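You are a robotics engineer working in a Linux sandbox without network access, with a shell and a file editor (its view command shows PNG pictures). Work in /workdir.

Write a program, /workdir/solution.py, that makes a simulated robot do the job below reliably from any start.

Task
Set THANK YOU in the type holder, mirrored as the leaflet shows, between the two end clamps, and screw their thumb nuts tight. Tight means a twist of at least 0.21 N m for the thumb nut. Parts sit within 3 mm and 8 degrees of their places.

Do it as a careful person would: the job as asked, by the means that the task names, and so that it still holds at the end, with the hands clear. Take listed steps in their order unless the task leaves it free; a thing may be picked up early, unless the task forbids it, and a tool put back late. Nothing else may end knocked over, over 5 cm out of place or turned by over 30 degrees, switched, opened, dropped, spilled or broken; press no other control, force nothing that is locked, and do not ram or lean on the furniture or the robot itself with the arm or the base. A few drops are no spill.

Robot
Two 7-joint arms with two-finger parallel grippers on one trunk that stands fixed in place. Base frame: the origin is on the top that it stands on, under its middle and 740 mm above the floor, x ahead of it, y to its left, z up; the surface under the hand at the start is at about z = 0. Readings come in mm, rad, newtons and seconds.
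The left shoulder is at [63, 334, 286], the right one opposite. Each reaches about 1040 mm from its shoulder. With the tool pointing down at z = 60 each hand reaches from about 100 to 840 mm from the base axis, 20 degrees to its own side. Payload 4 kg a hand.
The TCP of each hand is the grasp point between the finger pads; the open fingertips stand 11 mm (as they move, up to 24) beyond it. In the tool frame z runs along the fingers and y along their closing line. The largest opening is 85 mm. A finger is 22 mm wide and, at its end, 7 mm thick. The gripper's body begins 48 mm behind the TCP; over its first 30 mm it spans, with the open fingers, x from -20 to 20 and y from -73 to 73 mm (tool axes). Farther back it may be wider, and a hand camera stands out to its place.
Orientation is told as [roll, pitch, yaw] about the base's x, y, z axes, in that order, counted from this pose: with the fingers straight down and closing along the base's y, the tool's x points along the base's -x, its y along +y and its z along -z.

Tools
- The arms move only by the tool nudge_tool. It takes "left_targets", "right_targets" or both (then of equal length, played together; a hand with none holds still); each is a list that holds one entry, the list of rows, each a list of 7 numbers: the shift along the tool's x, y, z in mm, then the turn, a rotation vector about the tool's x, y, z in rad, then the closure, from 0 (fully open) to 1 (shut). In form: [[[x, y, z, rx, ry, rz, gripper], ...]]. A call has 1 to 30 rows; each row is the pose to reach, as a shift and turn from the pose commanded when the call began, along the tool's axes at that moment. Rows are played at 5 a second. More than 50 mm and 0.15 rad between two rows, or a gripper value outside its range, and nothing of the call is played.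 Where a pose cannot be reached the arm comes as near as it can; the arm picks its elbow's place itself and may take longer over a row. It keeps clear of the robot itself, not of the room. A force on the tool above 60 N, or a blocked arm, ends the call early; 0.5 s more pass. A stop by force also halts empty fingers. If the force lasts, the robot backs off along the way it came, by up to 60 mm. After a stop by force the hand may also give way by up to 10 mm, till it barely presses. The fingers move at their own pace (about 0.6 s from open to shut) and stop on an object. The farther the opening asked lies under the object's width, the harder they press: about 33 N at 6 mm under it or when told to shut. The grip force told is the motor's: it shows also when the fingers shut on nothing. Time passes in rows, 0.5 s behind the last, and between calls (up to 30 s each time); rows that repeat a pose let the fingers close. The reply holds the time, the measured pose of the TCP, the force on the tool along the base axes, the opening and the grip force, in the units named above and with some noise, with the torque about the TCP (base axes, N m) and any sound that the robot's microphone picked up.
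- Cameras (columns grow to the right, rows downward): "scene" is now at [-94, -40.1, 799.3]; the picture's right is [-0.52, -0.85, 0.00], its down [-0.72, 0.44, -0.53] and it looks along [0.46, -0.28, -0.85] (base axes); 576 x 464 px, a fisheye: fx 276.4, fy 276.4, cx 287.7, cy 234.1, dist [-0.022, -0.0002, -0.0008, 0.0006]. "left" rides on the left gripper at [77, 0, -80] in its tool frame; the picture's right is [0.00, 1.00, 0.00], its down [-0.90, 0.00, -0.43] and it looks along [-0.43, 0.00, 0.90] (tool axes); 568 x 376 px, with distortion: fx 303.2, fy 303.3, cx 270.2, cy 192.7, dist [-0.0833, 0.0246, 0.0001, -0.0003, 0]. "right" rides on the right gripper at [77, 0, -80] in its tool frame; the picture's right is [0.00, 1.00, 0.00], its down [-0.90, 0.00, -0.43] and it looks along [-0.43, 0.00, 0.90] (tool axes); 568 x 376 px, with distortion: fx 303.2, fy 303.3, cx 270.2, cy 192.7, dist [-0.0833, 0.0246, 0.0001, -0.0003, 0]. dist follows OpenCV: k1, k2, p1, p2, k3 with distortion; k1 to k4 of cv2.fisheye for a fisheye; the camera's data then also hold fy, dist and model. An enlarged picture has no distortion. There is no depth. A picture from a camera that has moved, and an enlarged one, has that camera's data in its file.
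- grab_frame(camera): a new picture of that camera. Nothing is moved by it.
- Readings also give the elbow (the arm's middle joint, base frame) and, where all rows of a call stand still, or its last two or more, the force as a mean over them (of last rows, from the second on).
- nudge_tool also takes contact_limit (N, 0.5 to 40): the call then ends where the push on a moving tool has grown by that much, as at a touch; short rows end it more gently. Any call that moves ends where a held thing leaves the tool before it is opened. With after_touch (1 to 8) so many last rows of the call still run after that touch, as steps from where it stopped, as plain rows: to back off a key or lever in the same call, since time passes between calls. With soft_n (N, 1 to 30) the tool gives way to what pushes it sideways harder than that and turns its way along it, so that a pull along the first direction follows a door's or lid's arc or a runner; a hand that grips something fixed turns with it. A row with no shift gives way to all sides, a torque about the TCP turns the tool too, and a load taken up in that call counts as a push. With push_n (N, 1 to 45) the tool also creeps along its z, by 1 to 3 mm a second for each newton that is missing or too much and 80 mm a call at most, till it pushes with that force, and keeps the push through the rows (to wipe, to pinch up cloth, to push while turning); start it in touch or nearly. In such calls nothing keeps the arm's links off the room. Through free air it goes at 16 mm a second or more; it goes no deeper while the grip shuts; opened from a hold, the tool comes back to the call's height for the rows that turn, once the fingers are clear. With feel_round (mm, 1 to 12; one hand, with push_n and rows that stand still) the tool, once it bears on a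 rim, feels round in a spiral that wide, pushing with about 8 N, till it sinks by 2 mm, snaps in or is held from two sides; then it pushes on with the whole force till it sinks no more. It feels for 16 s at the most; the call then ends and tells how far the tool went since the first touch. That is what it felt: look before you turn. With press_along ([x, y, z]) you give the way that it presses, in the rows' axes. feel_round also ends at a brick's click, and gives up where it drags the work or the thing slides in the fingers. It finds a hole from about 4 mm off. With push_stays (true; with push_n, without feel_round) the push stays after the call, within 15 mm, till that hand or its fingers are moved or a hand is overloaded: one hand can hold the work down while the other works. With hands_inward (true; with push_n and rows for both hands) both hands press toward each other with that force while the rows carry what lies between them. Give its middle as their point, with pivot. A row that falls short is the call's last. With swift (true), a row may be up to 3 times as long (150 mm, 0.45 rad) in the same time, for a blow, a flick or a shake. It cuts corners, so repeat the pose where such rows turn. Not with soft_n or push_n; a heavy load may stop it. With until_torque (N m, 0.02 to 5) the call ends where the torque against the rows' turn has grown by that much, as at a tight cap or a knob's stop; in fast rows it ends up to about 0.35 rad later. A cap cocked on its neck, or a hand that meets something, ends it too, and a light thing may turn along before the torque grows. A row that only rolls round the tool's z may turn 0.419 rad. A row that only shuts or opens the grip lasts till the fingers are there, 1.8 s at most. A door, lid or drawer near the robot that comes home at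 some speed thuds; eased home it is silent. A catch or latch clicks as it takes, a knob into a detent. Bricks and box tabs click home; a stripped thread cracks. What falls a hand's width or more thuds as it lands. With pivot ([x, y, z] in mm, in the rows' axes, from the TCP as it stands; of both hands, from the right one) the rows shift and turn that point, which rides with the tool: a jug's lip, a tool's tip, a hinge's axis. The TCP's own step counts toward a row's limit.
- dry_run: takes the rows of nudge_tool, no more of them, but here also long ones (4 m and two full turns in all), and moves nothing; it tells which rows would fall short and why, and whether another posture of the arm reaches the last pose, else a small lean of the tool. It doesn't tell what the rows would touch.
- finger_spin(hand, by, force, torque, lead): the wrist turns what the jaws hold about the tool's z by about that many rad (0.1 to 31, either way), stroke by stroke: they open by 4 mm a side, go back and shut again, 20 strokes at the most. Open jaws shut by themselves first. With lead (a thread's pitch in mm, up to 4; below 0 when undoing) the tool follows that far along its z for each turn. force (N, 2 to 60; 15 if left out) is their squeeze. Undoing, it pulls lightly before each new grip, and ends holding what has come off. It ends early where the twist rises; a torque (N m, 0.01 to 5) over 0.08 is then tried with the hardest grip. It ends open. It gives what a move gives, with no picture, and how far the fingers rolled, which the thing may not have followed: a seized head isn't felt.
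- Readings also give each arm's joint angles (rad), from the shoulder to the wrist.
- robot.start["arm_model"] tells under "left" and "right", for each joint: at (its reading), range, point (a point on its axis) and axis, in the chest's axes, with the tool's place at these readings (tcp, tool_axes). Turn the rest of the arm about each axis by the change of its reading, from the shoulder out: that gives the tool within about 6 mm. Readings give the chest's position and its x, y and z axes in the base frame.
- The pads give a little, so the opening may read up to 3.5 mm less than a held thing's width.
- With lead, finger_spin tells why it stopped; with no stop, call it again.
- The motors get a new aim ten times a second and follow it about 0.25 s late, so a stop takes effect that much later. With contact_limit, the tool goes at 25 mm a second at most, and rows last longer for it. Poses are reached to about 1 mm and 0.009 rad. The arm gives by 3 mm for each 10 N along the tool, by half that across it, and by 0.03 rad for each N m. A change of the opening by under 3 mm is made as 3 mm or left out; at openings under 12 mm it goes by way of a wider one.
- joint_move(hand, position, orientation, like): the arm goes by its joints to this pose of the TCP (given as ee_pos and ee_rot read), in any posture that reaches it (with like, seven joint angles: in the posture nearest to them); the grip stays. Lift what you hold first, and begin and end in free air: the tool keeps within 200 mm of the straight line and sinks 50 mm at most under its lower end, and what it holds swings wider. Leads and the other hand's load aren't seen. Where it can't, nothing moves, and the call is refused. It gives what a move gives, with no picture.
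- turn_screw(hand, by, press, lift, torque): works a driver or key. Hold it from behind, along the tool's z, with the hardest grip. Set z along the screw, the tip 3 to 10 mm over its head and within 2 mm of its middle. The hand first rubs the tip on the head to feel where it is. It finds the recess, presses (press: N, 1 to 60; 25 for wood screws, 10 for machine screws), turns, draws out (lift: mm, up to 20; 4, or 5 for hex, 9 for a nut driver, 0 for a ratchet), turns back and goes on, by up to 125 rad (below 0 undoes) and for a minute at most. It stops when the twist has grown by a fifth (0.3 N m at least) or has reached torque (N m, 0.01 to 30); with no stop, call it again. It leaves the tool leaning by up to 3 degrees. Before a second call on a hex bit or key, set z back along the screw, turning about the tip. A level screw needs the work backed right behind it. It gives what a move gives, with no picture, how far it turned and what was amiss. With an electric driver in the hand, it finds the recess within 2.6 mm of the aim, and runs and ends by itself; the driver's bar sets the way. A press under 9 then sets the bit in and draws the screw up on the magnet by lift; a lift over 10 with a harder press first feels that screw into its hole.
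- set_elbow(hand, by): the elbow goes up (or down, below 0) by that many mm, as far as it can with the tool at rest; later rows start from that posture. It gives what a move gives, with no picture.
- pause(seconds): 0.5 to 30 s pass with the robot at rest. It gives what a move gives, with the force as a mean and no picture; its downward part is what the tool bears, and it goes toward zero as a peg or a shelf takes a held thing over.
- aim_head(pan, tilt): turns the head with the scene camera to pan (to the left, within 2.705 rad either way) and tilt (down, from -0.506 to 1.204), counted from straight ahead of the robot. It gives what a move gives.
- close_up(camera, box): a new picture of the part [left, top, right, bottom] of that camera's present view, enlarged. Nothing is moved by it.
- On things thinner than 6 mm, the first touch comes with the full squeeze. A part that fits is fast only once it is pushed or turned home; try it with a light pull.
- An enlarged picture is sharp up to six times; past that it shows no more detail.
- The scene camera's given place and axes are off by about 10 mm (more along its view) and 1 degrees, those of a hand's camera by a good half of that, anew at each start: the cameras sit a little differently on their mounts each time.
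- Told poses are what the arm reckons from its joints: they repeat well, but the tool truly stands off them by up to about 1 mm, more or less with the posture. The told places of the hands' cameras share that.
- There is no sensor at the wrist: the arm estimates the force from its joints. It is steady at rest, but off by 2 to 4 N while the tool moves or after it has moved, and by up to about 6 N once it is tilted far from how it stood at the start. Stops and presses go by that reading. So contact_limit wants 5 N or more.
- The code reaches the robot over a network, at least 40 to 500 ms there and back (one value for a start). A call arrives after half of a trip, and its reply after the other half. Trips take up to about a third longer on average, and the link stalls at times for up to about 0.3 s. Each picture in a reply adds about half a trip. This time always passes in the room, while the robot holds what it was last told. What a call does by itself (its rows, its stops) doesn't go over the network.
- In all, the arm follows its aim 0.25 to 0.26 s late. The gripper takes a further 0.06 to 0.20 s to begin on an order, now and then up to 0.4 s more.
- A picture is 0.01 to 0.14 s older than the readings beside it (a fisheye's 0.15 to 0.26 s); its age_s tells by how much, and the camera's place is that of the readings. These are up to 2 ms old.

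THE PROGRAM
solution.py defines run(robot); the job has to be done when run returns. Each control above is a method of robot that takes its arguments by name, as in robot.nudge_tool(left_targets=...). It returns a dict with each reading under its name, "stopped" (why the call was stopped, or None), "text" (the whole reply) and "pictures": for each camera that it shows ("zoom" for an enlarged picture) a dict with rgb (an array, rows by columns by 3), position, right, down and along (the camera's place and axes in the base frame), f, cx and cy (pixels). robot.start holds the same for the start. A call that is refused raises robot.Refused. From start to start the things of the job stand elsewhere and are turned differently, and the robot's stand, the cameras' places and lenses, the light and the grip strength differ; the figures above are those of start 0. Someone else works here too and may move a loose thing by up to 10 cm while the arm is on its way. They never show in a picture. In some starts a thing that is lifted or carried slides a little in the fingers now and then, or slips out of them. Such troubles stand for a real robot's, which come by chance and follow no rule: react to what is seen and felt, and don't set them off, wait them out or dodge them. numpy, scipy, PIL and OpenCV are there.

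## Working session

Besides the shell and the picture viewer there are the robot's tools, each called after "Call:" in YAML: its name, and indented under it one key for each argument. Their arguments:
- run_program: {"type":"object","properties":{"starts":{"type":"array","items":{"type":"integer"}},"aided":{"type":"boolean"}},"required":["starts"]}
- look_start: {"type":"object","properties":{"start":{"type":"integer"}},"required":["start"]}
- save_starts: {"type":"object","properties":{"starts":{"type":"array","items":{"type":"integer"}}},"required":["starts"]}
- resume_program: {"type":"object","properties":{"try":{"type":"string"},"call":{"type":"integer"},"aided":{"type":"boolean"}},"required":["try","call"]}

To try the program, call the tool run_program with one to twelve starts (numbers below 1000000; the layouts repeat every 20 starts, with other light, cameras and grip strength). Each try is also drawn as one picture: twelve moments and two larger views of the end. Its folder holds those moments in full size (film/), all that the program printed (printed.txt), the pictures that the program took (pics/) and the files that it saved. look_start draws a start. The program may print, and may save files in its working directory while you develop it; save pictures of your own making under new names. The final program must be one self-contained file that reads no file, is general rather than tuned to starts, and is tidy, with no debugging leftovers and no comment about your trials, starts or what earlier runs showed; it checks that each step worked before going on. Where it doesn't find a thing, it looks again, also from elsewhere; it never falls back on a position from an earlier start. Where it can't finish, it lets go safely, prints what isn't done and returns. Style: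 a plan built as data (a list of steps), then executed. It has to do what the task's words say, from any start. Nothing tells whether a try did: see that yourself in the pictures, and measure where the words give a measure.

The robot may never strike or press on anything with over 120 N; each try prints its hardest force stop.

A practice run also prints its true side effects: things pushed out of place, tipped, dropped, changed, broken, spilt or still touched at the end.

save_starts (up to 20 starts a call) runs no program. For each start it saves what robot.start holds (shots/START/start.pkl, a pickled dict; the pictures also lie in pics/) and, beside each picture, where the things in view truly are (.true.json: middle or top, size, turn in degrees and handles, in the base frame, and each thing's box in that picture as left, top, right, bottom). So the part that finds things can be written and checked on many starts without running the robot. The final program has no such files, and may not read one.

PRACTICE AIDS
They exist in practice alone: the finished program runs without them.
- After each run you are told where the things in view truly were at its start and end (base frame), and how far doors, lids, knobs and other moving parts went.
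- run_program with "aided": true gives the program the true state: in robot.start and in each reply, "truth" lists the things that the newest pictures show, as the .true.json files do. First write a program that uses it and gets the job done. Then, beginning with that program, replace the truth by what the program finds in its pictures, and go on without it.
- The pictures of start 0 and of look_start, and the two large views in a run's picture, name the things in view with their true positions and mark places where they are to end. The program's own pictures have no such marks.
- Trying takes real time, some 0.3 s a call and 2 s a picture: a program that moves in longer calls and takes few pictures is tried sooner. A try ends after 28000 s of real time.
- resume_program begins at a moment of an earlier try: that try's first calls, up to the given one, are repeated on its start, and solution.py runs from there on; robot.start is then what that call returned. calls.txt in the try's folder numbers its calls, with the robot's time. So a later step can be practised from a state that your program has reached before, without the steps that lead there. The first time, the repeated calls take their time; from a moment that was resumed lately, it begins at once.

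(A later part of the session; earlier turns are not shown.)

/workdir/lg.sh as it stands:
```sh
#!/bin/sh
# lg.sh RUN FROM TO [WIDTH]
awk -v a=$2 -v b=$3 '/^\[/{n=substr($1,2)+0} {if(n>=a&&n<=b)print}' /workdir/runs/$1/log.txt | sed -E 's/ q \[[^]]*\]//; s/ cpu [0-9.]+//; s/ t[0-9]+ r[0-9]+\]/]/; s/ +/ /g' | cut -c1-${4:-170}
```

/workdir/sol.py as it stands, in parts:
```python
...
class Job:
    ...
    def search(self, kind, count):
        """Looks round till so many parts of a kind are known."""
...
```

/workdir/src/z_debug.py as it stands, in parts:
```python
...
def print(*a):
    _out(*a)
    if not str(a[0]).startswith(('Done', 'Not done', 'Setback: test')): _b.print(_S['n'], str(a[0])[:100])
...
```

Call:
run_program:
  starts: [80,81,83,86,88,90,92,93,94,96,97,98]

```text
start 80: the program ran to its end; ended at 815 s after 345 calls; force stops 0; side effects: none; picture: runs/023_start80/film.png
truly, at the start (base frame, mm): letter t block middle [427.0, -95.0, 14.0], turned -58.0 degrees; letter h block middle [298.0, -328.0, 14.0], turned -151.0 degrees; letter a block middle [525.0, -255.0, 14.0], turned -43.0 degrees; letter n block middle [388.0, -63.0, 14.0], turned -153.0 degrees; letter k block middle [476.0, -165.0, 14.0], turned 167.0 degrees; heart block middle [133.0, -184.0, 14.0], turned -84.0 degrees; letter y block middle [378.0, -347.0, 14.0], turned 139.0 degrees; letter o block middle [253.0, 26.0, 14.0], turned 22.0 degrees; letter u block middle [634.0, -363.0, 14.0], turned 137.0 degrees; heart block middle [92.0, -43.0, 14.0], turned -113.0 degrees; end clamp middle [59.0, 102.0, 5.0], turned 118.0 degrees; end clamp middle [582.0, -515.0, 5.0], turned 55.0 degrees; thumb nut middle [164.0, 72.0, 7.0], turned 103.0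 degrees; thumb nut middle [774.0, -341.0, 7.0], turned 119.0 degrees; leaflet middle [496.0, 35.0, 133.0], turned -45.0 degrees
truly, at the end (base frame, mm): letter t block middle [424.0, -209.0, 26.0], turned -45.0 degrees; letter h block middle [407.0, -192.0, 26.0], turned 135.0 degrees; letter a block middle [391.0, -174.0, 26.0], turned -45.0 degrees; letter n block middle [373.0, -158.0, 26.0], turned 135.0 degrees; letter k block middle [356.0, -141.0, 26.0], turned -45.0 degrees; heart block middle [315.0, -181.0, 26.0], turned -45.0 degrees; letter y block middle [366.0, -231.0, 26.0], turned -45.0 degrees; letter o block middle [349.0, -214.0, 26.0], turned -45.0 degrees; letter u block middle [332.0, -197.0, 26.0], turned -45.0 degrees; heart block middle [384.0, -249.0, 26.0], turned -45.0 degrees; end clamp middle [307.0, -132.0, 17.0], turned 135.0 degrees; end clamp middle [434.0, -259.0, 17.0], turned -45.0 degrees; thumb nut middle [300.0, -124.0, 29.0], turned 102.0 degrees; thumb nut middle [441.0, -266.0, 29.0], turned 99.0 degrees; leaflet middle [496.0, 35.0, 133.0], turned -45.0 degrees
end 345 815.3

start 81: the program ran to its end; ended at 949 s after 378 calls; force stops 0; side effects: none; picture: runs/023_start81/film.png
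truly, at the start (base frame, mm): letter t block middle [558.0, -511.0, 14.0], turned -43.0 degrees; letter h block middle [414.0, 127.0, 14.0], turned 176.0 degrees; letter a block middle [231.0, -298.0, 14.0], turned 164.0 degrees; letter n block middle [403.0, 23.0, 14.0], turned 49.0 degrees; letter k block middle [170.0, -256.0, 14.0], turned 129.0 degrees; heart block middle [511.0, 297.0, 14.0], turned 58.0 degrees; letter y block middle [371.0, -353.0, 14.0], turned 92.0 degrees; letter o block middle [146.0, -52.0, 14.0], turned -169.0 degrees; letter u block middle [222.0, -238.0, 14.0], turned 91.0 degrees; heart block middle [238.0, 42.0, 14.0], turned 96.0 degrees; end clamp middle [295.0, 266.0, 5.0], turned 114.0 degrees; end clamp middle [286.0, -492.0, 5.0], turned -74.0 degrees; thumb nut middle [441.0, 216.0, 7.0], turned -88.0 degrees; thumb nut middle [401.0, -523.0, 7.0], turned -26.0 degrees; leaflet middle [561.0, -76.0, 133.0], turned -88.0 degrees
truly, at the end (base frame, mm): letter t block middle [353.0, -198.0, 26.0], turned -90.0 degrees; letter h block middle [353.0, -173.0, 26.0], turned -90.0 degrees; letter a block middle [353.0, -149.0, 26.0], turned -90.0 degrees; letter n block middle [353.0, -124.0, 26.0], turned 90.0 degrees; letter k block middle [352.0, -100.0, 26.0], turned -90.0 degrees; heart block middle [296.0, -197.0, 26.0], turned -90.0 degrees; letter y block middle [295.0, -172.0, 26.0], turned -90.0 degrees; letter o block middle [295.0, -148.0, 26.0], turned -90.0 degrees; letter u block middle [295.0, -124.0, 26.0], turned -90.0 degrees; heart block middle [296.0, -100.0, 26.0], turned -90.0 degrees; end clamp middle [325.0, -60.0, 17.0], turned 90.0 degrees; end clamp middle [324.0, -240.0, 17.0], turned -90.0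 degrees; thumb nut middle [324.0, -250.0, 29.0], turned -166.0 degrees; thumb nut middle [324.0, -50.0, 29.0], turned 5.0 degrees
132 Setback: the A does not sit in the fingers as it should.
239 Setback: the O does not sit in the fingers as it should.
end 378 948.4

start 83: the program ran to its end; ended at 1118 s after 442 calls; force stops 0; side effects: none; picture: runs/023_start83/film.png
truly, at the start (base frame, mm): letter t block middle [347.0, -140.0, 14.0], turned 12.0 degrees; letter h block middle [272.0, 457.0, 14.0], turned -172.0 degrees; letter a block middle [236.0, -167.0, 14.0], turned -31.0 degrees; letter n block middle [169.0, 346.0, 14.0], turned -40.0 degrees; letter k block middle [216.0, 153.0, 14.0], turned -61.0 degrees; heart block middle [402.0, 698.0, 14.0], turned 5.0 degrees; letter y block middle [445.0, 267.0, 14.0], turned -23.0 degrees; letter u block middle [442.0, 6.0, 14.0], turned 130.0 degrees; heart block middle [337.0, 463.0, 14.0], turned 160.0 degrees; end clamp middle [301.0, -6.0, 5.0], turned -66.0 degrees; thumb nut middle [446.0, 540.0, 7.0], turned 73.0 degrees; thumb nut middle [423.0, -119.0, 7.0], turned 56.0 degrees; leaflet middle [592.0, 268.0, 133.0], turned -88.0 degrees
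truly, at the end (base frame, mm): letter t block middle [352.0, 202.0, 26.0], turned -90.0 degrees; letter h block middle [352.0, 227.0, 26.0], turned -90.0 degrees; letter a block middle [352.0, 251.0, 26.0], turned -90.0 degrees; letter n block middle [352.0, 275.0, 26.0], turned -90.0 degrees; letter k block middle [352.0, 299.0, 26.0], turned -90.0 degrees; heart block middle [295.0, 202.0, 26.0], turned -90.0 degrees; letter y block middle [296.0, 227.0, 26.0], turned -90.0 degrees; letter o block middle [295.0, 251.0, 26.0], turned 90.0 degrees; letter u block middle [295.0, 275.0, 26.0], turned -90.0 degrees; heart block middle [295.0, 299.0, 26.0], turned -90.0 degrees; end clamp middle [325.0, 340.0, 17.0], turned 90.0 degrees; end clamp middle [325.0, 161.0, 17.0], turned -90.0 degrees; thumb nut middle [324.0, 350.0, 29.0], turned 99.0 degrees; thumb nut middle [324.0, 150.0, 29.0], turned 43.0 degrees
end 442 1118.0

start 86: the program ran to its end; ended at 899 s after 366 calls; force stops 0; side effects: none; picture: runs/023_start86/film.png
truly, at the start (base frame, mm): letter t block middle [394.0, -374.0, 14.0], turned 144.0 degrees; letter h block middle [25.0, -254.0, 14.0], turned -155.0 degrees; letter a block middle [387.0, -59.0, 14.0], turned 1.0 degrees; letter n block middle [485.0, -139.0, 14.0], turned 66.0 degrees; letter k block middle [245.0, -325.0, 14.0], turned -121.0 degrees; heart block middle [105.0, 151.0, 14.0], turned 161.0 degrees; letter y block middle [471.0, -345.0, 14.0], turned -24.0 degrees; letter o block middle [127.0, -100.0, 14.0], turned -144.0 degrees; letter u block middle [681.0, -344.0, 14.0], turned -133.0 degrees; heart block middle [253.0, 84.0, 14.0], turned 157.0 degrees; end clamp middle [144.0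, 33.0, 5.0], turned 124.0 degrees; end clamp middle [558.0, -514.0, 5.0], turned -74.0 degrees; thumb nut middle [145.0, 241.0, 7.0], turned 153.0 degrees; thumb nut middle [559.0, -360.0, 7.0], turned 176.0 degrees; leaflet middle [543.0, 16.0, 133.0], turned -47.0 degrees
truly, at the end (base frame, mm): letter t block middle [389.0, -174.0, 26.0], turned -45.0 degrees; letter h block middle [372.0, -156.0, 26.0], turned 135.0 degrees; letter a block middle [355.0, -139.0, 26.0], turned -45.0 degrees; letter n block middle [338.0, -122.0, 26.0], turned 135.0 degrees; letter k block middle [320.0, -105.0, 26.0], turned -45.0 degrees; heart block middle [281.0, -145.0, 26.0], turned -45.0 degrees; letter y block middle [332.0, -197.0, 26.0], turned -45.0 degrees; letter o block middle [314.0, -179.0, 26.0], turned 135.0 degrees; letter u block middle [297.0, -162.0, 26.0], turned -45.0 degrees; heart block middle [350.0, -214.0, 26.0], turned -44.0 degrees; end clamp middle [399.0, -224.0, 17.0], turned -45.0 degrees; end clamp middle [271.0, -96.0, 17.0], turned 135.0 degrees; thumb nut middle [406.0, -230.0, 29.0], turned -174.0 degrees; thumb nut middle [264.0, -89.0, 29.0], turned 156.0 degrees; leaflet middle [543.0, 16.0, 133.0], turned -47.0 degrees
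end 366 898.5

start 88: the program ran to its end; ended at 880 s after 382 calls; force stops 0; side effects: none; picture: runs/023_start88/film.png
truly, at the start (base frame, mm): letter t block middle [539.0, -185.0, 14.0], turned 21.0 degrees; letter h block middle [111.0, 25.0, 14.0], turned -154.0 degrees; letter a block middle [184.0, -216.0, 14.0], turned 74.0 degrees; letter n block middle [111.0, -67.0, 14.0], turned 133.0 degrees; letter k block middle [269.0, -383.0, 14.0], turned -23.0 degrees; heart block middle [216.0, 153.0, 14.0], turned 8.0 degrees; letter y block middle [624.0, -385.0, 14.0], turned 123.0 degrees; letter o block middle [83.0, -156.0, 14.0], turned -11.0 degrees; letter u block middle [516.0, -240.0, 14.0], turned 15.0 degrees; heart block middle [271.0, 62.0, 14.0], turned 117.0 degrees; end clamp middle [-40.0, 102.0, 5.0], turned 120.0 degrees; end clamp middle [490.0, -364.0, 5.0], turned -9.0 degrees; thumb nut middle [-1.0, 249.0, 7.0], turned -99.0 degrees; thumb nut middle [450.0, -227.0, 7.0], turned 41.0 degrees; leaflet middle [454.0, 101.0, 133.0], turned -45.0 degrees
truly, at the end (base frame, mm): letter t block middle [318.0, -103.0, 26.0], turned -45.0 degrees; letter h block middle [301.0, -85.0, 26.0], turned 135.0 degrees; letter a block middle [284.0, -68.0, 26.0], turned -45.0 degrees; letter n block middle [267.0, -51.0, 26.0], turned 135.0 degrees; letter k block middle [249.0, -34.0, 26.0], turned -45.0 degrees; heart block middle [279.0, -144.0, 26.0], turned -44.0 degrees; letter y block middle [261.0, -126.0, 26.0], turned -46.0 degrees; letter o block middle [244.0, -109.0, 26.0], turned -45.0 degrees; letter u block middle [227.0, -92.0, 26.0], turned -45.0 degrees; heart block middle [210.0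, -75.0, 26.0], turned -46.0 degrees; end clamp middle [328.0, -152.0, 17.0], turned -45.0 degrees; end clamp middle [201.0, -26.0, 17.0], turned 135.0 degrees; thumb nut middle [335.0, -160.0, 29.0], turned -42.0 degrees; thumb nut middle [194.0, -18.0, 29.0], turned 25.0 degrees
end 382 880.3

start 90: the program ran to its end; ended at 2324 s after 1147 calls; force stops 0; side effects: none; picture: runs/023_start90/film.png
truly, at the start (base frame, mm): letter t block middle [463.0, -491.0, 14.0], turned -99.0 degrees; letter h block middle [246.0, 69.0, 14.0], turned 5.0 degrees; letter a block middle [424.0, -429.0, 14.0], turned 4.0 degrees; letter n block middle [218.0, -123.0, 14.0], turned -106.0 degrees; letter k block middle [508.0, -190.0, 14.0], turned 129.0 degrees; heart block middle [242.0, -34.0, 14.0], turned 59.0 degrees; letter y block middle [796.0, -335.0, 14.0], turned -64.0 degrees; letter o block middle [325.0, -315.0, 14.0], turned -24.0 degrees; letter u block middle [668.0, -424.0, 14.0], turned 136.0 degrees; heart block middle [437.0, -129.0, 14.0], turned 44.0 degrees; end clamp middle [93.0, -105.0, 5.0], turned 164.0 degrees; end clamp middle [721.0, -511.0, 5.0], turned -69.0 degrees; thumb nut middle [147.0, 118.0, 7.0], turned -35.0 degrees; thumb nut middle [594.0, -479.0, 7.0], turned 8.0 degrees; leaflet middle [581.0, -54.0, 133.0], turned -49.0 degrees
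truly, at the end (base frame, mm): letter t block middle [460.0, -243.0, 26.0], turned -45.0 degrees; letter h block middle [442.0, -227.0, 26.0], turned -45.0 degrees; letter a block middle [425.0, -210.0, 26.0], turned -45.0 degrees; letter n block middle [408.0, -193.0, 26.0], turned -45.0 degrees; letter k block middle [391.0, -176.0, 26.0], turned -45.0 degrees; heart block middle [419.0, -284.0, 26.0], turned -45.0 degrees; letter y block middle [402.0, -267.0, 26.0], turned -45.0 degrees; letter o block middle [385.0, -250.0, 26.0], turned -45.0 degrees; letter u block middle [368.0, -233.0, 26.0], turned -45.0 degrees; heart block middle [351.0, -216.0, 26.0], turned -45.0 degrees; end clamp middle [342.0, -167.0, 17.0], turned 135.0 degrees; end clamp middle [469.0, -294.0, 17.0], turned -45.0 degrees; thumb nut middle [335.0, -160.0, 29.0], turned -56.0 degrees; thumb nut middle [810.0, -622.0, 15.0], turned 0.0 degrees; leaflet middle [581.0, -54.0, 133.0], turned -49.0 degrees
276 SLIP right [593.4, -478.0, 92.1]
276 Setback: the right arm did not get through: stopped in row 2 (right hand): the held thing left the t
1005 Setback: the fingers did not get hold of the nut.
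1101 Setback: the fingers did not get hold of the nut.
end 1147 2321.8

start 92: the program ran to its end; ended at 964 s after 380 calls; force stops 0; side effects: none; picture: runs/023_start92/film.png
truly, at the start (base frame, mm): letter t block middle [249.0, -50.0, 14.0], turned -48.0 degrees; letter h block middle [315.0, 515.0, 14.0], turned -42.0 degrees; letter a block middle [293.0, 285.0, 14.0], turned 132.0 degrees; letter n block middle [603.0, 300.0, 14.0], turned -10.0 degrees; letter k block middle [192.0, 207.0, 14.0], turned -41.0 degrees; heart block middle [375.0, 369.0, 14.0], turned 142.0 degrees; letter y block middle [228.0, 243.0, 14.0], turned -158.0 degrees; letter o block middle [803.0, 394.0, 14.0], turned -55.0 degrees; letter u block middle [97.0, -43.0, 14.0], turned 45.0 degrees; heart block middle [355.0, 310.0, 14.0], turned -166.0 degrees; end clamp middle [618.0, 440.0, 5.0], turned 29.0 degrees; end clamp middle [130.0, 64.0, 5.0], turned 147.0 degrees; thumb nut middle [748.0, 342.0, 7.0], turned -147.0 degrees; thumb nut middle [172.0, -95.0, 7.0], turned -153.0 degrees; leaflet middle [505.0, -6.0, 133.0], turned -132.0 degrees
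truly, at the end (base frame, mm): letter t block middle [392.0, 177.0, 26.0], turned -135.0 degrees; letter h block middle [410.0, 194.0, 26.0], turned -135.0 degrees; letter a block middle [427.0, 211.0, 26.0], turned -135.0 degrees; letter n block middle [444.0, 228.0, 26.0], turned 45.0 degrees; letter k block middle [461.0, 245.0, 26.0], turned -135.0 degrees; heart block middle [352.0, 217.0, 26.0], turned -134.0 degrees; letter y block middle [369.0, 234.0, 26.0], turned -135.0 degrees; letter o block middle [386.0, 251.0, 26.0], turned 45.0 degrees; letter u block middle [403.0, 268.0, 26.0], turned -135.0 degrees; heart block middle [420.0, 285.0, 26.0], turned -135.0 degrees; end clamp middle [469.0, 294.0, 17.0], turned 45.0 degrees; end clamp middle [343.0, 167.0, 17.0], turned -135.0 degrees; thumb nut middle [477.0, 301.0, 29.0], turned -167.0 degrees; thumb nut middle [335.0, 160.0, 29.0], turned -119.0 degrees; leaflet middle [505.0, -6.0, 133.0], turned -132.0 degrees
65 Setback: the fingers did not get hold of the clamp.
end 380 964.2

start 93: the program ran to its end; ended at 1014 s after 400 calls; force stops 0; side effects: none; picture: runs/023_start93/film.png
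truly, at the start (base frame, mm): letter t block middle [404.0, -390.0, 14.0], turned -66.0 degrees; letter h block middle [380.0, 115.0, 14.0], turned -7.0 degrees; letter a block middle [557.0, -455.0, 14.0], turned 33.0 degrees; letter n block middle [268.0, -325.0, 14.0], turned -92.0 degrees; letter k block middle [385.0, -515.0, 14.0], turned 87.0 degrees; heart block middle [246.0, -257.0, 14.0], turned 175.0 degrees; letter y block middle [240.0, -405.0, 14.0], turned 37.0 degrees; letter o block middle [295.0, -74.0, 14.0], turned 53.0 degrees; letter u block middle [682.0, -310.0, 14.0], turned -55.0 degrees; heart block middle [582.0, -282.0, 14.0], turned -106.0 degrees; end clamp middle [133.0, 7.0, 5.0], turned 123.0 degrees; end clamp middle [576.0, -610.0, 5.0], turned 10.0 degrees; thumb nut middle [224.0, -43.0, 7.0], turned -172.0 degrees; thumb nut middle [736.0, -471.0, 7.0], turned 38.0 degrees; leaflet middle [619.0, -56.0, 133.0], turned -46.0 degrees
truly, at the end (base frame, mm): letter t block middle [461.0, -245.0, 26.0], turned -45.0 degrees; letter h block middle [443.0, -227.0, 26.0], turned -45.0 degrees; letter a block middle [425.0, -210.0, 26.0], turned -45.0 degrees; letter n block middle [408.0, -193.0, 26.0], turned -45.0 degrees; letter k block middle [392.0, -176.0, 26.0], turned -45.0 degrees; heart block middle [420.0, -285.0, 26.0], turned -44.0 degrees; letter y block middle [403.0, -267.0, 26.0], turned -45.0 degrees; letter o block middle [386.0, -250.0, 26.0], turned 135.0 degrees; letter u block middle [368.0, -233.0, 26.0], turned -45.0 degrees; heart block middle [352.0, -216.0, 26.0], turned -45.0 degrees; end clamp middle [469.0, -294.0, 17.0], turned -45.0 degrees; end clamp middle [342.0, -167.0, 17.0], turned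 135.0 degrees; thumb nut middle [335.0, -160.0, 29.0], turned 168.0 degrees; thumb nut middle [477.0, -301.0, 29.0], turned 18.0 degrees; leaflet middle [619.0, -56.0, 133.0], turned -46.0 degrees
end 400 1014.0

start 94: the program ran to its end; ended at 1248 s after 593 calls; force stops 0; side effects: type nut on the floor; picture: runs/023_start94/film.png
truly, at the start (base frame, mm): letter t block middle [430.0, -80.0, 14.0], turned -35.0 degrees; letter h block middle [367.0, -313.0, 14.0], turned -89.0 degrees; letter a block middle [523.0, -365.0, 14.0], turned -84.0 degrees; letter n block middle [254.0, -331.0, 14.0], turned 136.0 degrees; letter k block middle [556.0, -315.0, 14.0], turned -171.0 degrees; heart block middle [333.0, 74.0, 14.0], turned 121.0 degrees; letter y block middle [359.0, -386.0, 14.0], turned -15.0 degrees; letter o block middle [251.0, -143.0, 14.0], turned 25.0 degrees; letter u block middle [575.0, -243.0, 14.0], turned 33.0 degrees; heart block middle [513.0, -160.0, 14.0], turned -137.0 degrees; end clamp middle [180.0, -61.0, 5.0], turned 84.0 degrees; end clamp middle [576.0, -446.0, 5.0], turned -116.0 degrees; thumb nut middle [351.0, 149.0, 7.0], turned -47.0 degrees; thumb nut middle [663.0, -337.0, 7.0], turned -72.0 degrees; leaflet middle [596.0, -40.0, 133.0], turned -45.0 degrees
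truly, at the end (base frame, mm): letter t block middle [460.0, -245.0, 26.0], turned -45.0 degrees; letter h block middle [442.0, -227.0, 26.0], turned -45.0 degrees; letter a block middle [426.0, -210.0, 26.0], turned -45.0 degrees; letter n block middle [408.0, -193.0, 26.0], turned 136.0 degrees; letter k block middle [391.0, -176.0, 26.0], turned -44.0 degrees; heart block middle [421.0, -285.0, 26.0], turned -44.0 degrees; letter y block middle [403.0, -268.0, 26.0], turned -45.0 degrees; letter o block middle [385.0, -250.0, 26.0], turned -45.0 degrees; letter u block middle [368.0, -233.0, 26.0], turned -45.0 degrees; heart block middle [351.0, -216.0, 26.0], turned -45.0 degrees; end clamp middle [343.0, -167.0, 17.0], turned 135.0 degrees; end clamp middle [469.0, -294.0, 17.0], turned -45.0 degrees; thumb nut middle [335.0, -160.0, 29.0], turned -89.0 degrees; leaflet middle [598.0, -41.0, 133.0], turned -45.0 degrees
295 SLIP right [351.3, 149.0, 92.4]
295 Setback: the right arm did not get through: stopped in row 2 (right hand): the held thing left the t
308 Setback: the fingers did not get hold of the nut.
324 SLIP left [270.8, -49.8, 92.8]
324 Setback: the left arm was stopped on its way: stopped in row 9 (left hand): the held thing left the 
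591 Giving up: a nut is not to be found.
end 593 1248.2

start 96: the program ran to its end; ended at 1373 s after 545 calls; force stops 0; side effects: none; picture: runs/023_start96/film.png
truly, at the start (base frame, mm): letter t block middle [411.0, -201.0, 14.0], turned -33.0 degrees; letter h block middle [107.0, 128.0, 14.0], turned -172.0 degrees; letter a block middle [302.0, -379.0, 14.0], turned 89.0 degrees; letter n block middle [282.0, -50.0, 14.0], turned -154.0 degrees; letter k block middle [240.0, -474.0, 14.0], turned -4.0 degrees; heart block middle [161.0, -240.0, 14.0], turned 76.0 degrees; letter y block middle [331.0, -204.0, 14.0], turned 109.0 degrees; letter o block middle [-64.0, -66.0, 14.0], turned -68.0 degrees; letter u block middle [344.0, -76.0, 14.0], turned 22.0 degrees; heart block middle [277.0, 12.0, 14.0], turned -47.0 degrees; end clamp middle [-51.0, 151.0, 5.0], turned -119.0 degrees; end clamp middle [531.0, -348.0, 5.0], turned -45.0 degrees; thumb nut middle [37.0, 232.0, 7.0], turned 97.0 degrees; thumb nut middle [583.0, -267.0, 7.0], turned 137.0 degrees; leaflet middle [399.0, 88.0, 133.0], turned -46.0 degrees
truly, at the end (base frame, mm): letter t block middle [248.0, -102.0, 26.0], turned -45.0 degrees; letter h block middle [230.0, -86.0, 26.0], turned 135.0 degrees; letter a block middle [214.0, -68.0, 26.0], turned -45.0 degrees; letter n block middle [197.0, -52.0, 26.0], turned 135.0 degrees; letter k block middle [180.0, -35.0, 26.0], turned -45.0 degrees; heart block middle [208.0, -144.0, 26.0], turned -45.0 degrees; letter y block middle [191.0, -125.0, 26.0], turned -45.0 degrees; letter o block middle [173.0, -109.0, 26.0], turned -45.0 degrees; letter u block middle [156.0, -92.0, 26.0], turned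 -45.0 degrees; heart block middle [140.0, -74.0, 26.0], turned -45.0 degrees; end clamp middle [257.0, -153.0, 17.0], turned -45.0 degrees; end clamp middle [130.0, -27.0, 17.0], turned 135.0 degrees; thumb nut middle [264.0, -160.0, 29.0], turned 162.0 degrees; thumb nut middle [123.0, -18.0, 29.0], turned 107.0 degrees
78 SLIP right [-42.9, 145.7, 91.9]
78 Setback: the right arm was stopped on its way: stopped in row 1 (right hand): the held thing left th
317 Setback: the Y does not sit in its place.
365 Setback: the left arm cannot go the way that was planned.
368 Setback: the left arm cannot go the way that was planned.
371 Setback: the left arm cannot go the way that was planned.
421 SLIP left [484.5, -223.0, 92.4]
421 Setback: the left arm did not get through: stopped in row 2 (left hand): the held thing left the too
end 545 1373.4

start 97: the program ran to its end; ended at 897 s after 369 calls; force stops 0; side effects: none; picture: runs/023_start97/film.png
truly, at the start (base frame, mm): letter t block middle [264.0, -449.0, 14.0], turned -11.0 degrees; letter h block middle [439.0, -114.0, 14.0], turned -84.0 degrees; letter a block middle [497.0, -166.0, 14.0], turned 157.0 degrees; letter n block middle [38.0, -147.0, 14.0], turned 4.0 degrees; letter k block middle [536.0, -243.0, 14.0], turned -81.0 degrees; heart block middle [171.0, -20.0, 14.0], turned -67.0 degrees; letter y block middle [362.0, -439.0, 14.0], turned -116.0 degrees; letter o block middle [213.0, 72.0, 14.0], turned -160.0 degrees; letter u block middle [639.0, -456.0, 14.0], turned 177.0 degrees; heart block middle [192.0, -202.0, 14.0], turned -140.0 degrees; end clamp middle [98.0, 100.0, 5.0], turned 72.0 degrees; end clamp middle [486.0, -398.0, 5.0], turned -43.0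 degrees; thumb nut middle [185.0, 126.0, 7.0], turned -123.0 degrees; thumb nut middle [683.0, -298.0, 7.0], turned -94.0 degrees; leaflet middle [468.0, 59.0, 133.0], turned -44.0 degrees
truly, at the end (base frame, mm): letter t block middle [389.0, -174.0, 26.0], turned -45.0 degrees; letter h block middle [371.0, -156.0, 26.0], turned -45.0 degrees; letter a block middle [355.0, -139.0, 26.0], turned -45.0 degrees; letter n block middle [338.0, -122.0, 26.0], turned -45.0 degrees; letter k block middle [320.0, -105.0, 26.0], turned -45.0 degrees; heart block middle [280.0, -145.0, 26.0], turned -45.0 degrees; letter y block middle [332.0, -196.0, 26.0], turned -46.0 degrees; letter o block middle [314.0, -179.0, 26.0], turned 135.0 degrees; letter u block middle [297.0, -162.0, 26.0], turned -45.0 degrees; heart block middle [349.0, -213.0, 26.0], turned -46.0 degrees; end clamp middle [399.0, -223.0, 17.0], turned -45.0 degrees; end clamp middle [272.0, -96.0, 17.0], turned 135.0 degrees; thumb nut middle [264.0, -89.0, 29.0], turned -141.0 degrees; thumb nut middle [406.0, -230.0, 29.0], turned -58.0 degrees; leaflet middle [468.0, 59.0, 133.0], turned -44.0 degrees
78 Setback: the fingers did not get hold of the clamp.
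90 SLIP right [64.6, 183.3, 92.4]
90 Setback: the right arm did not get through: stopped in row 2 (right hand): the held thing left the t
end 369 897.1

start 98: the program ran to its end; ended at 895 s after 335 calls; force stops 0; side effects: none; picture: runs/023_start98/film.png
truly, at the start (base frame, mm): letter t block middle [586.0, -487.0, 14.0], turned 179.0 degrees; letter h block middle [328.0, -306.0, 14.0], turned 38.0 degrees; letter a block middle [476.0, -298.0, 14.0], turned 109.0 degrees; letter n block middle [163.0, -98.0, 14.0], turned 141.0 degrees; letter k block middle [608.0, -407.0, 14.0], turned -88.0 degrees; heart block middle [204.0, 193.0, 14.0], turned 114.0 degrees; letter y block middle [305.0, -462.0, 14.0], turned 43.0 degrees; letter o block middle [65.0, -119.0, 14.0], turned 5.0 degrees; letter u block middle [228.0, -230.0, 14.0], turned -80.0 degrees; heart block middle [51.0, 221.0, 14.0], turned -156.0 degrees; end clamp middle [123.0, 114.0, 5.0], turned 144.0 degrees; end clamp middle [498.0, -401.0, 5.0], turned -66.0 degrees; thumb nut middle [253.0, 115.0, 7.0], turned -112.0 degrees; thumb nut middle [701.0, -334.0, 7.0], turned -108.0 degrees; leaflet middle [509.0, -61.0, 133.0], turned -41.0 degrees
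truly, at the end (base frame, mm): letter t block middle [389.0, -174.0, 26.0], turned -45.0 degrees; letter h block middle [372.0, -157.0, 26.0], turned -45.0 degrees; letter a block middle [355.0, -140.0, 26.0], turned -45.0 degrees; letter n block middle [338.0, -123.0, 26.0], turned 135.0 degrees; letter k block middle [321.0, -106.0, 26.0], turned -45.0 degrees; heart block middle [281.0, -145.0, 26.0], turned -45.0 degrees; letter y block middle [332.0, -196.0, 26.0], turned -45.0 degrees; letter o block middle [315.0, -180.0, 26.0], turned -45.0 degrees; letter u block middle [298.0, -162.0, 26.0], turned -45.0 degrees; heart block middle [349.0, -214.0, 26.0], turned -44.0 degrees; end clamp middle [271.0, -96.0, 17.0], turned 134.0 degrees; end clamp middle [399.0, -224.0, 17.0], turned -45.0 degrees; thumb nut middle [264.0, -89.0, 29.0], turned -126.0 degrees; thumb nut middle [406.0, -230.0, 29.0], turned -115.0 degrees; leaflet middle [509.0, -61.0, 133.0], turned -41.0 degrees
end 335 895.1
```

```bash
cd /workdir; ./lg.sh 023_start90 270 282 230; echo; ./lg.sh 023_start94 289 330 230
```

```text
[270] nudge r 1 [420.5, -283.7, 128.9] [-0.002, -0.003, 2.353] F [-0.4, 1.4, -0.4] w 42.0 1.4 
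[270] plan screw the nut at x -100, y 0: right final pick [ 591.96 -478.56 26.64 3.14 -0. ] put [ 334.36 -159.08 49.12 4.4 0. ]
[272] nudge r 7 [592.1, -478.9, 90.2] [0.0, -0.007, -3.138] F [-0.5, 0.9, 1.3] w 38.7 2.3 
[273] notice nut[595, -478, -45] | nut nut unseen 210
[273] fit share 0.94 n 72 d [-0.94 -1.14 0. -0. -0.01 -1.4 ] at [ 593.29 -477.96 -0.36 -0.81]
[274] nudge r 17 {'contact_limit': 14} [594.0, -477.3, 25.6] [0.0, -0.004, 3.121] F [0.0, 1.5, 0.3] w 38.7 4.2 
[275] nudge r 1 [594.1, -477.4, 26.0] [0.0, -0.002, 3.121] F [0.2, 1.4, 0.6] w 28.9 1.2 
[276] nudge r 2 [593.4, -478.0, 92.1] [0.0, -0.002, 3.121] F [-0.4, 1.7, -0.4] w 0.0 3.0 ['stopped in row 2 (right hand): the held thing left the tool; the commanded pose is now the measured one']
Setback: the right arm did not get through: stopped in row 2 (right hand): the held thing left the tool; the commanded pose is now the measured one.
[277] nudge r 1 [593.4, -478.0, 92.1] [0.0, -0.002, 3.121] F [-0.4, 1.8, -0.4] w 38.7 1.5 
[277] SEARCH nut 2
[279] nudge r 4 [659.2, -478.5, 219.6] [0.002, 0.002, 3.136] F [-1.3, 1.9, 0.1] w 38.7 2.1 
[280] notice | nut unseen 199
[280] blobs 0 []

[289] nudge l 9 [122.8, 93.9, 135.0] [0.0, 0.0, 2.106] F [0.8, -0.1, -0.2] w 41.9 3.0 
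[291] nudge r 9 [347.4, 149.3, 91.6] [-0.005, -0.002, -2.363] F [2.0, -0.7, 1.1] w 38.3 2.3 
[292] notice nut[352, 149, -45] | nut unseen 230
[292] fit share 0.97 n 72 d [-0.62 -0.75 0. -0. 0. 1.32] at [350.79 149.02 -0.35 -0.76]
[293] nudge r 18 {'contact_limit': 14} [351.9, 148.2, 26.6] [0.004, -0.002, -2.335] F [2.0, -2.4, 0.8] w 38.3 3.9 
[294] nudge r 1 [351.9, 148.1, 26.6] [0.004, 0.0, -2.335] F [2.0, -2.6, 1.2] w 28.1 1.3 
[295] nudge r 2 [351.3, 149.0, 92.4] [0.004, 0.002, -2.335] F [1.4, -2.8, -0.9] w 0.0 1.6 ['stopped in row 2 (right hand): the held thing left the tool; the commanded pose is now the measured one']
Setback: the right arm did not get through: stopped in row 2 (right hand): the held thing left the tool; the commanded pose is now the measured one.
[296] nudge r 1 [351.3, 148.9, 92.4] [0.004, -0.002, -2.335] F [1.5, -2.2, -0.9] w 38.9 1.5 
[296] SEARCH nut 1
[298] nudge r 20 [376.5, -559.1, 276.5] [-0.007, 0.016, 2.539] F [1.2, -1.1, -1.1] w 38.9 4.3 
[300] nudge r 5 [363.2, -675.9, 329.8] [0.002, -0.002, 2.072] F [0.6, -1.3, -1.8] w 38.9 1.7 
[302] nudge l 8 [383.6, 90.8, 219.4] [0.004, -0.002, 2.093] F [0.5, 0.6, -0.2] w 41.9 2.4 
[303] notice nut[388, 111, -45] | nut unseen 223
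[303] blobs 0 []
[303] plan screw the nut at x 100, y 0: left RELOC pick [387.54 117.95 29.3 1.57 0.3 ] put [272.15 -19.37 28.99 1.51 0.3 ]
[305] nudge l 7 [387.8, 137.5, 91.9] [0.0, 0.3, 1.576] F [-1.2, -0.1, 0.9] w 38.9 2.6 
[306] notice nut[388, 113, -45] | nut unseen 222
[306] fit share 0.85 n 72 d [-0.52 -0.92 0. 0. -0. -1.84] at [386.55 112.84 0.09 -0.82]
[307] nudge l 17 {'contact_limit': 14} [391.6, 130.8, 70.7] [-0.028, 0.3, 1.536] F [0.5, -0.6, -1.6] w 38.9 2.8 ['the left upper arm leant on something, up to 72 N', 'hardest press of base, trunk or arm so far: 67 N', 'stops so fa
[308] nudge l 1 [391.7, 130.8, 70.9] [-0.028, 0.3, 1.536] F [0.5, -0.4, -1.6] w 38.9 0.7 ['hardest press of base, trunk or arm so far: 67 N', 'stops so far: 1']
Setback: the fingers did not get hold of the nut.
[309] nudge l 1 [392.2, 142.8, 111.1] [-0.007, 0.3, 1.543] F [-1.8, 0.1, -0.7] w 38.9 0.8 ['hardest press of base, trunk or arm so far: 67 N', 'stops so far: 1']
[309] SEARCH nut 1
[311] nudge l 6 [386.2, 46.1, 219.2] [0.007, -0.005, 1.569] F [0.5, 0.6, -0.2] w 38.9 1.6 ['hardest press of base, trunk or arm so far: 67 N', 'stops so far: 1']
[312] notice nut[388, 109, -45] | nut unseen 224
[312] blobs 1 [[590.0, 8.0]]
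[312] plan screw the nut at x 100, y 0: left RELOC pick [382.88 108.88 28.82 0. -0.2 ] put [267.45 56.49 28.54 0.46 -0.2 ]
[314] nudge l 12 [370.3, 109.1, 93.2] [-0.004, -0.195, 0.007] F [-0.8, -0.4, -0.3] w 38.9 3.0 ['hardest press of base, trunk or arm so far: 67 N', 'stops so far: 1']
[315] notice nut[382, 113, -45] | nut unseen 223
[315] fit share 0.53 n 72 d [ 1.35 1.78 -0. -0.01 0. -0. ] at [383.77 113.78 0.08 -0.78]
[315] plan screw the nut at x 100, y 0: left RELOC pick [374.01 105.93 27.6 0.79 -0.7 ] put [156.63 -62.83 24.42 0.46 0.87]
[317] nudge l 8 [335.6, 67.6, 93.1] [-0.009, -0.7, 0.791] F [-1.1, 0.0, -1.0] w 38.9 2.0 ['hardest press of base, trunk or arm so far: 67 N', 'stops so far: 1']
[319] nudge l 11 {'contact_limit': 14} [355.7, 87.5, 59.4] [-0.003, -0.702, 0.787] F [-0.9, -0.1, 1.0] w 38.9 2.2 ['hardest press of base, trunk or arm so far: 67 N', 'stops so far: 1']
[320] nudge l 11 {'contact_limit': 14} [374.3, 106.2, 27.8] [-0.005, -0.702, 0.787] F [-2.0, -1.3, 0.5] w 38.9 2.4 ['hardest press of base, trunk or arm so far: 67 N', 'stops so far: 1']
[321] nudge l 1 [374.0, 105.9, 28.0] [-0.002, -0.702, 0.787] F [-2.2, -1.1, 2.0] w 28.1 1.8 ['hardest press of base, trunk or arm so far: 67 N', 'stops so far: 1']
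[322] nudge l 3 [335.6, 67.7, 91.7] [0.003, -0.698, 0.782] F [-0.4, 1.5, -1.0] w 28.1 1.8 ['hardest press of base, trunk or arm so far: 67 N', 'stops so far: 1']
[324] nudge l 9 [270.8, -49.8, 92.8] [-0.007, 0.426, 0.543] F [-0.5, -0.7, 0.0] w 0.0 3.2 ['the left upper arm leant on something, up to 35 N', 'hardest press of base, trunk or arm so far: 67 N', 'stops so far: 1', 'stopped in row
Setback: the left arm was stopped on its way: stopped in row 9 (left hand): the held thing left the tool; the commanded pose is now the measured one.
[325] nudge l 1 [271.1, -49.6, 93.4] [-0.003, 0.426, 0.543] F [-1.2, -0.5, -0.3] w 38.9 2.2 ['the left upper arm leant on something, up to 12 N', 'hardest press of base, trunk or arm so far: 67 N', 'stops so far: 1']
[325] SEARCH nut 1
[327] nudge l 4 [213.6, -82.7, 219.3] [0.002, 0.003, 0.529] F [-0.1, 1.1, -1.3] w 38.9 1.5 ['the left upper arm leant on something, up to 13 N', 'heard: thud', 'hardest press of base, trunk or arm so far: 67 N', 'stops so far: 1']
[328] set_e l 0 {'by': 300} [214.6, -82.3, 218.9] [0.005, 0.003, 0.527] F [-1.4, 1.0, -0.3] w 38.9 2.0 ['left hand out of reach, approached as far as the arm can: row 1', 'heard: thud', 'hardest press of base, trunk or arm so far:
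[329] fit share 0.50 n 39 d [-1.4 -0.82 0. 0. -0. 0.02] at [456.11 6.84 0.2 -0.78]
[329] notice | unseen 225
[329] blobs 0 []
```

```bash
cd /workdir && grep -h "left the tool" runs/0{18,20,23}_*/log.txt runs/0{18,20}_*/printed.txt 2>/dev/null | grep nudge | wc -l; for f in runs/0{20,22,23}_*/log.txt; do grep -B3 "nudge.*left the tool" $f | grep -E "nudge" | sed -E 's/ q \[[^]]*\]//; s/; the commanded.*//' | cut -c1-190 | sed "s|^|${f:5:11} |" ; done | grep -B1 "left the tool" | grep -v "^--"
```

```text
15
020_start40 [76 t151 r415] nudge r 1  [589.4, -505.2, 26.9] [0.0, 0.004, -2.189] F [0.1, -0.8, 0.4] w 26.0 2.1 
020_start40 [77 t152 r418] nudge r 2  [589.1, -504.6, 92.4] [0.004, -0.004, -2.189] F [-0.1, -0.1, -1.2] w 0.0 2.7 ['stopped in row 2 (right hand): the held thing left the tool
020_start41 [170 t306 r624] nudge l 1  [445.2, 581.9, 329.9] [0.0, 0.003, -3.086] F [0.5, -1.7, 1.0] w 41.5 1.8 
020_start41 [173 t310 r629] nudge r 11  [480.6, -415.9, 164.7] [-0.002, 0.033, 2.33] F [-0.2, 1.1, 0.0] w 0.0 2.3 ['heard: thud', 'stopped in row 4 (right hand): the held thing left the tool
020_start47 [148 t269 r634] nudge l 2  [314.8, 384.3, 92.4] [-0.003, -0.202, -2.698] F [-0.3, -0.8, -1.4] w 31.8 2.2 
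020_start47 [150 t271 r637] nudge l 4  [355.1, 440.0, 91.8] [-0.002, -0.197, -2.288] F [-2.2, 0.6, 0.2] w 0.0 2.0 ['stopped in row 4 (left hand): the held thing left the tool
020_start47 [257 t463 r941] nudge l 2  [611.6, 448.4, 92.0] [0.002, -0.004, 1.518] F [-0.8, 0.3, -1.7] w 31.8 3.0 
020_start47 [259 t466 r947] nudge l 18  [554.8, 355.2, 93.4] [0.0, -0.002, 2.188] F [1.0, 2.0, -0.9] w 0.0 3.8 ['stopped in row 6 (left hand): the held thing left the tool
020_start48 [60 t99 r358] nudge r 1  [500.1, -365.4, 26.0] [0.002, -0.003, 2.978] F [-3.6, -1.5, 0.5] w 25.9 2.8 
020_start48 [61 t100 r360] nudge r 2  [499.3, -364.5, 92.6] [0.0, 0.003, 2.978] F [-0.4, -1.0, -0.4] w 0.0 2.5 ['stopped in row 2 (right hand): the held thing left the tool
022_start66 [65 t113 r319] nudge r 1  [560.1, -524.0, 26.2] [-0.003, 0.0, 1.85] F [0.6, 2.1, 1.2] w 25.9 2.4 
022_start66 [66 t114 r321] nudge r 2  [560.5, -524.1, 92.9] [0.0, 0.002, 1.85] F [0.4, 3.1, -0.7] w 0.0 2.1 ['stopped in row 2 (right hand): the held thing left the tool
022_start67 [223 t394 r960] nudge l 1  [662.1, 376.3, 26.7] [-0.002, -0.003, -2.396] F [0.3, -1.9, 0.1] w 28.8 2.7 
022_start67 [224 t395 r962] nudge l 2  [662.5, 376.2, 91.8] [-0.002, -0.002, -2.396] F [-0.2, -1.3, 0.4] w 0.0 1.8 ['stopped in row 2 (left hand): the held thing left the tool
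022_start67 [286 t499 r1145] nudge l 11 {'contact_limit': 14} [589.1, 319.0, 27.7] [0.002, 0.7, -2.353] F [0.5, -0.4, -1.7] w 38.7 3.0 
022_start67 [287 t500 r1148] nudge l 1  [589.0, 318.9, 27.4] [0.002, 0.7, -2.355] F [0.9, 0.1, -1.8] w 0.0 2.9 ['stopped in row 1 (left hand): the held thing left the tool
022_start70 [254 t449 r1053] nudge r 2  [252.5, 33.3, 92.7] [-0.003, -0.002, -1.571] F [0.2, 0.2, -0.8] w 28.1 3.8 
022_start70 [256 t450 r1056] nudge r 6  [317.4, -77.9, 92.1] [-0.003, 0.0, -1.571] F [1.5, 2.2, 0.5] w 0.0 2.4 ['stopped in row 4 (right hand): the held thing left the tool
022_start70 [286 t511 r1169] nudge r 11 {'contact_limit': 14} [384.3, -36.8, 27.2] [0.0, 0.7, -1.567] F [-2.2, 1.6, 0.5] w 38.0 3.5 
022_start70 [287 t513 r1171] nudge r 1  [384.1, -36.8, 27.0] [0.0, 0.699, -1.576] F [-0.8, 0.1, 0.6] w 0.0 2.2 ['stopped in row 1 (right hand): the held thing left the tool
023_start90 [275 t406 r874] nudge r 1  [594.1, -477.4, 26.0] [0.0, -0.002, 3.121] F [0.2, 1.4, 0.6] w 28.9 1.2 
023_start90 [276 t407 r877] nudge r 2  [593.4, -478.0, 92.1] [0.0, -0.002, 3.121] F [-0.4, 1.7, -0.4] w 0.0 3.0 ['stopped in row 2 (right hand): the held thing left the tool
023_start94 [294 t598 r1180] nudge r 1  [351.9, 148.1, 26.6] [0.004, 0.0, -2.335] F [2.0, -2.6, 1.2] w 28.1 1.3 
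023_start94 [295 t599 r1182] nudge r 2  [351.3, 149.0, 92.4] [0.004, 0.002, -2.335] F [1.4, -2.8, -0.9] w 0.0 1.6 ['stopped in row 2 (right hand): the held thing left the tool
023_start96 [76 t125 r344] nudge r 2  [-42.6, 145.1, 91.1] [0.002, -0.101, 2.632] F [-1.7, -2.6, -2.0] w 47.6 2.6 
023_start96 [78 t126 r346] nudge r 7  [-42.9, 145.7, 91.9] [0.0, -0.101, 2.646] F [-1.4, -2.0, -0.7] w 0.0 1.0 ['stopped in row 1 (right hand): the held thing left the tool
023_start96 [420 t758 r1586] nudge l 1  [485.4, -222.7, 26.7] [-0.004, -0.003, 2.516] F [0.7, -1.4, 0.4] w 28.3 1.3 
023_start96 [421 t759 r1587] nudge l 2  [484.5, -223.0, 92.4] [0.002, 0.001, 2.518] F [0.5, -0.4, -1.4] w 0.0 1.4 ['stopped in row 2 (left hand): the held thing left the tool
023_start97 [89 t158 r415] nudge r 1  [66.1, 182.8, 26.0] [-0.002, 0.0, -2.156] F [1.8, 2.5, 1.6] w 26.0 1.6 
023_start97 [90 t159 r416] nudge r 2  [64.6, 183.3, 92.4] [-0.004, 0.001, -2.156] F [0.7, 2.4, 0.4] w 0.0 1.6 ['stopped in row 2 (right hand): the held thing left the tool
```

```bash
cd /workdir && cat > tmp/t_slide.py <<'E'
import sys,re,glob,numpy as np
np.set_printoptions(suppress=True,precision=1,linewidth=200)
rows=[]
for d in sorted(glob.glob('runs/02[03]_start*')):
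    kind=None; st=0
    for l in open(d+'/log.txt'):
        m=re.search(r'plan \w+ the (\w+) at.*(final|RELOC)',l)
        if m: kind=m[1]; st=1; continue
        if st==1 and 'contact_limit' in l: st=2; continue
        if st==2 and re.search(r'\] fit share',l):
            m=re.search(r'share ([\d.]+) n \d+ d \[([^\]]*)\]',l); v=np.array(m[2].split(),float); rows.append((d[5:],kind,float(m[1]),v)); st=0
        if 'Setback' in l: st=0
print(len(rows))
for r in rows:
    if r[2]<0.75 or np.abs(r[3][:3]).max()>2.2 or np.abs(r[3][3:]).max()>2.5: print(*r)
for k in ('nut','clamp','b'):
    V=np.array([r[3] for r in rows if r[1]==k or k=='b' and r[1] not in('nut','clamp')]); print(k,len(V),np.median(V,0),V.std(0))
E
python3 tmp/t_slide.py; grep -n -E "^\[(30[2-9]|31[0-9]|32[0-8]) " runs/023_start94/log.txt | grep -E "nudge|set_e" | sed -E 's/.*\[([0-9]+) t.*(nudge|set_e) (.).* q (\[[^]]*\]).*/\1 \2 \3 \4/'; grep -c "leant" runs/02*/log.txt | grep -v ":0"
```

```text
323
020_start40 clamp 0.69 [-0.   0.1  0.7 -0.2 -0.3  0. ]
020_start40 clamp 0.69 [-1.6  0.1 -0.5  0.1 -0.1  0.5]
020_start41 clamp 0.7 [-0.9 -0.2 -1.2  0.  -0.2  0.2]
020_start41 K 0.89 [-1.   0.8 -3.4  0.2  0.4 -0.3]
020_start41 N 0.7 [-0.  -0.1  0.8 -0.4  0.1 -0.9]
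020_start42 clamp 0.66 [ 0.2  0.1 -1.9 -0.1 -0.3  0.2]
020_start42 clamp 0.67 [-0.6  0.6 -0.3  0.  -0.3  0.1]
020_start43 clamp 0.67 [-1.7  0.5 -1.6 -0.1 -0.3  0.3]
020_start44 clamp 0.69 [-0.6  0.9 -0.  -0.1  0.1  0.2]
020_start45 clamp 0.66 [ 0.  -0.7 -1.2  0.2 -0.5 -0.5]
020_start46 clamp 0.69 [-0.5  0.8 -0.   0.2 -0.4 -0. ]
020_start46 O 0.94 [-2.3 -0.8 -0.2 -0.   0.5 -0.2]
020_start47 N 0.72 [-1.6  0.8  0.8  0.3  0.  -0.3]
020_start49 clamp 0.7 [-0.3 -0.6 -0.6 -0.1 -0.6  0.7]
020_start49 clamp 0.68 [-1.2  0.8 -0.   0.  -1.   0. ]
020_start49 K 0.14 [-1.2 -0.4  0.3 -0.2  4.2  1.5]
020_start50 clamp 0.7 [-1.2 -0.4  0.2 -0.3 -0.4  0. ]
020_start50 U 0.78 [-2.2 -0.2  1.4  0.1  0.5 -0.2]
023_start80 clamp 0.69 [-0.2 -0.4 -0.4 -0.2 -0.1 -0. ]
023_start80 clamp 0.71 [ 0.2 -0.3 -0.   0.2 -0.2  0. ]
023_start80 N 0.74 [-0.4  0.2 -0.1  0.1 -0.3 -0.1]
023_start81 clamp 0.68 [-0.8 -0.2 -0.6  0.1  0.2 -0.1]
023_start81 K 0.85 [-2.7  0.3 -0.1 -0.1  0.3  0. ]
023_start81 N 0.74 [-0.1 -0.   0.5 -0.4 -0.4 -0.9]
023_start81 A 0.25 [-6.  -0.8  1.9  0.1 11.5 -0.1]
023_start81 U 0.73 [-1.8 -0.3 -3.5 -0.4 -0.1  0.1]
023_start81 O 0.17 [-0.7  1.9  2.7  0.4 10.7  1.7]
023_start83 clamp 0.67 [ 1.3 -1.1 -1.1  0.4 -0.5 -0.1]
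023_start83 heart 0.95 [ 2.3  0.9  0.9 -0.  -0.1 -0.5]
023_start86 clamp 0.69 [ 0.2 -0.6  0.   0.2 -0.4 -0.2]
023_start86 clamp 0.98 [-0.9  0.9 -3.9  0.2 -0.1 -0.2]
023_start86 K 0.9 [ 2.3  0.3  0.7 -0.1 -0.4  0.2]
023_start88 clamp 0.71 [ 1.   0.1 -0.2 -0.1 -0.5 -0. ]
023_start88 clamp 0.68 [-2.3 -0.8 -0.8 -0.1 -0.4  0.5]
023_start90 clamp 0.68 [-0.5 -0.6  0.8  0.1 -0.1 -0.1]
023_start92 N 0.86 [ 2.9  0.8  1.1 -0.  -0.2 -0.6]
023_start93 clamp 0.66 [-1.2 -0.9 -0.8 -0.1 -0.3 -0.1]
023_start94 clamp 0.97 [ 0.3  1.4  0.5 -0.1 -3.9  0.2]
023_start94 clamp 0.69 [-0.9  0.6 -1.  -0.1 -0.4 -0.1]
023_start94 K 0.86 [-0.7  0.3 -2.6  0.2  1.7  0.1]
023_start96 clamp 0.69 [-0.9 -0.1 -1.   0.2 -0.7 -0.1]
023_start96 heart 0.58 [ 1.7 -0.5 -0.   0.   0.   0.1]
023_start97 clamp 0.74 [ 0.8 -0.  -2.3 -0.2 -6.9 -0.1]
023_start97 clamp 0.73 [-0.5  0.2  0.1 -0.1 -0.6 -0.1]
023_start98 clamp 0.7 [-1.4 -0.1 -0.2 -0.3 -0.4 -0.2]
023_start98 H 0.74 [ 1.8  0.5 -0.6 -0.1  0.2  0.1]
nut 42 [ 0.   0.1 -0.3 -0.1 -0.1  0. ] [0.7 0.6 0.6 0.4 0.5 0. ]
clamp 46 [-0.4  0.1 -0.5  0.  -0.4  0. ] [0.8 0.6 0.8 0.2 1.1 0.3]
b 235 [ 0.   0.2  0.3  0.  -0.1 -0.1] [1.1 0.6 0.7 0.1 1.1 0.3]
302 nudge l [ 0.28  0.36 -0.47  1.76  0.18  1.07  0.24]
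305 nudge l [-0.16  0.56 -0.62  2.15  0.08  0.41  1.13]
307 nudge l [-0.08  0.6  -0.54  2.17  0.06  0.32  1.19]
308 nudge l [-0.08  0.6  -0.54  2.17  0.06  0.32  1.19]
309 nudge l [-0.19  0.51 -0.62  2.12  0.02  0.49  1.23]
311 nudge l [ 0.35  0.44 -0.53  1.66  0.24  1.11  0.63]
314 nudge l [ 0.22  0.53 -0.67  2.17  0.91  0.59  1.55]
317 nudge l [ 1.02  0.74 -0.33  1.93  0.92  1.16  0.37]
319 nudge l [ 0.99  0.8  -0.28  1.97  1.    1.06  0.32]
320 nudge l [ 0.96  0.86 -0.24  2.    1.1   0.98  0.26]
321 nudge l [ 0.96  0.87 -0.24  2.    1.09  0.98  0.26]
322 nudge l [ 1.02  0.74 -0.33  1.92  0.91  1.16  0.38]
324 nudge l [ 0.19  0.9  -0.97  1.81  0.39  0.79  1.37]
325 nudge l [ 0.19  0.9  -0.97  1.81  0.39  0.8   1.38]
327 nudge l [ 0.64  0.54 -0.87  1.64  0.44  1.17  0.99]
328 set_e l [ 1.11  0.4  -0.13  1.65  0.05  1.1   1.36]
runs/023_start94/log.txt:4
```

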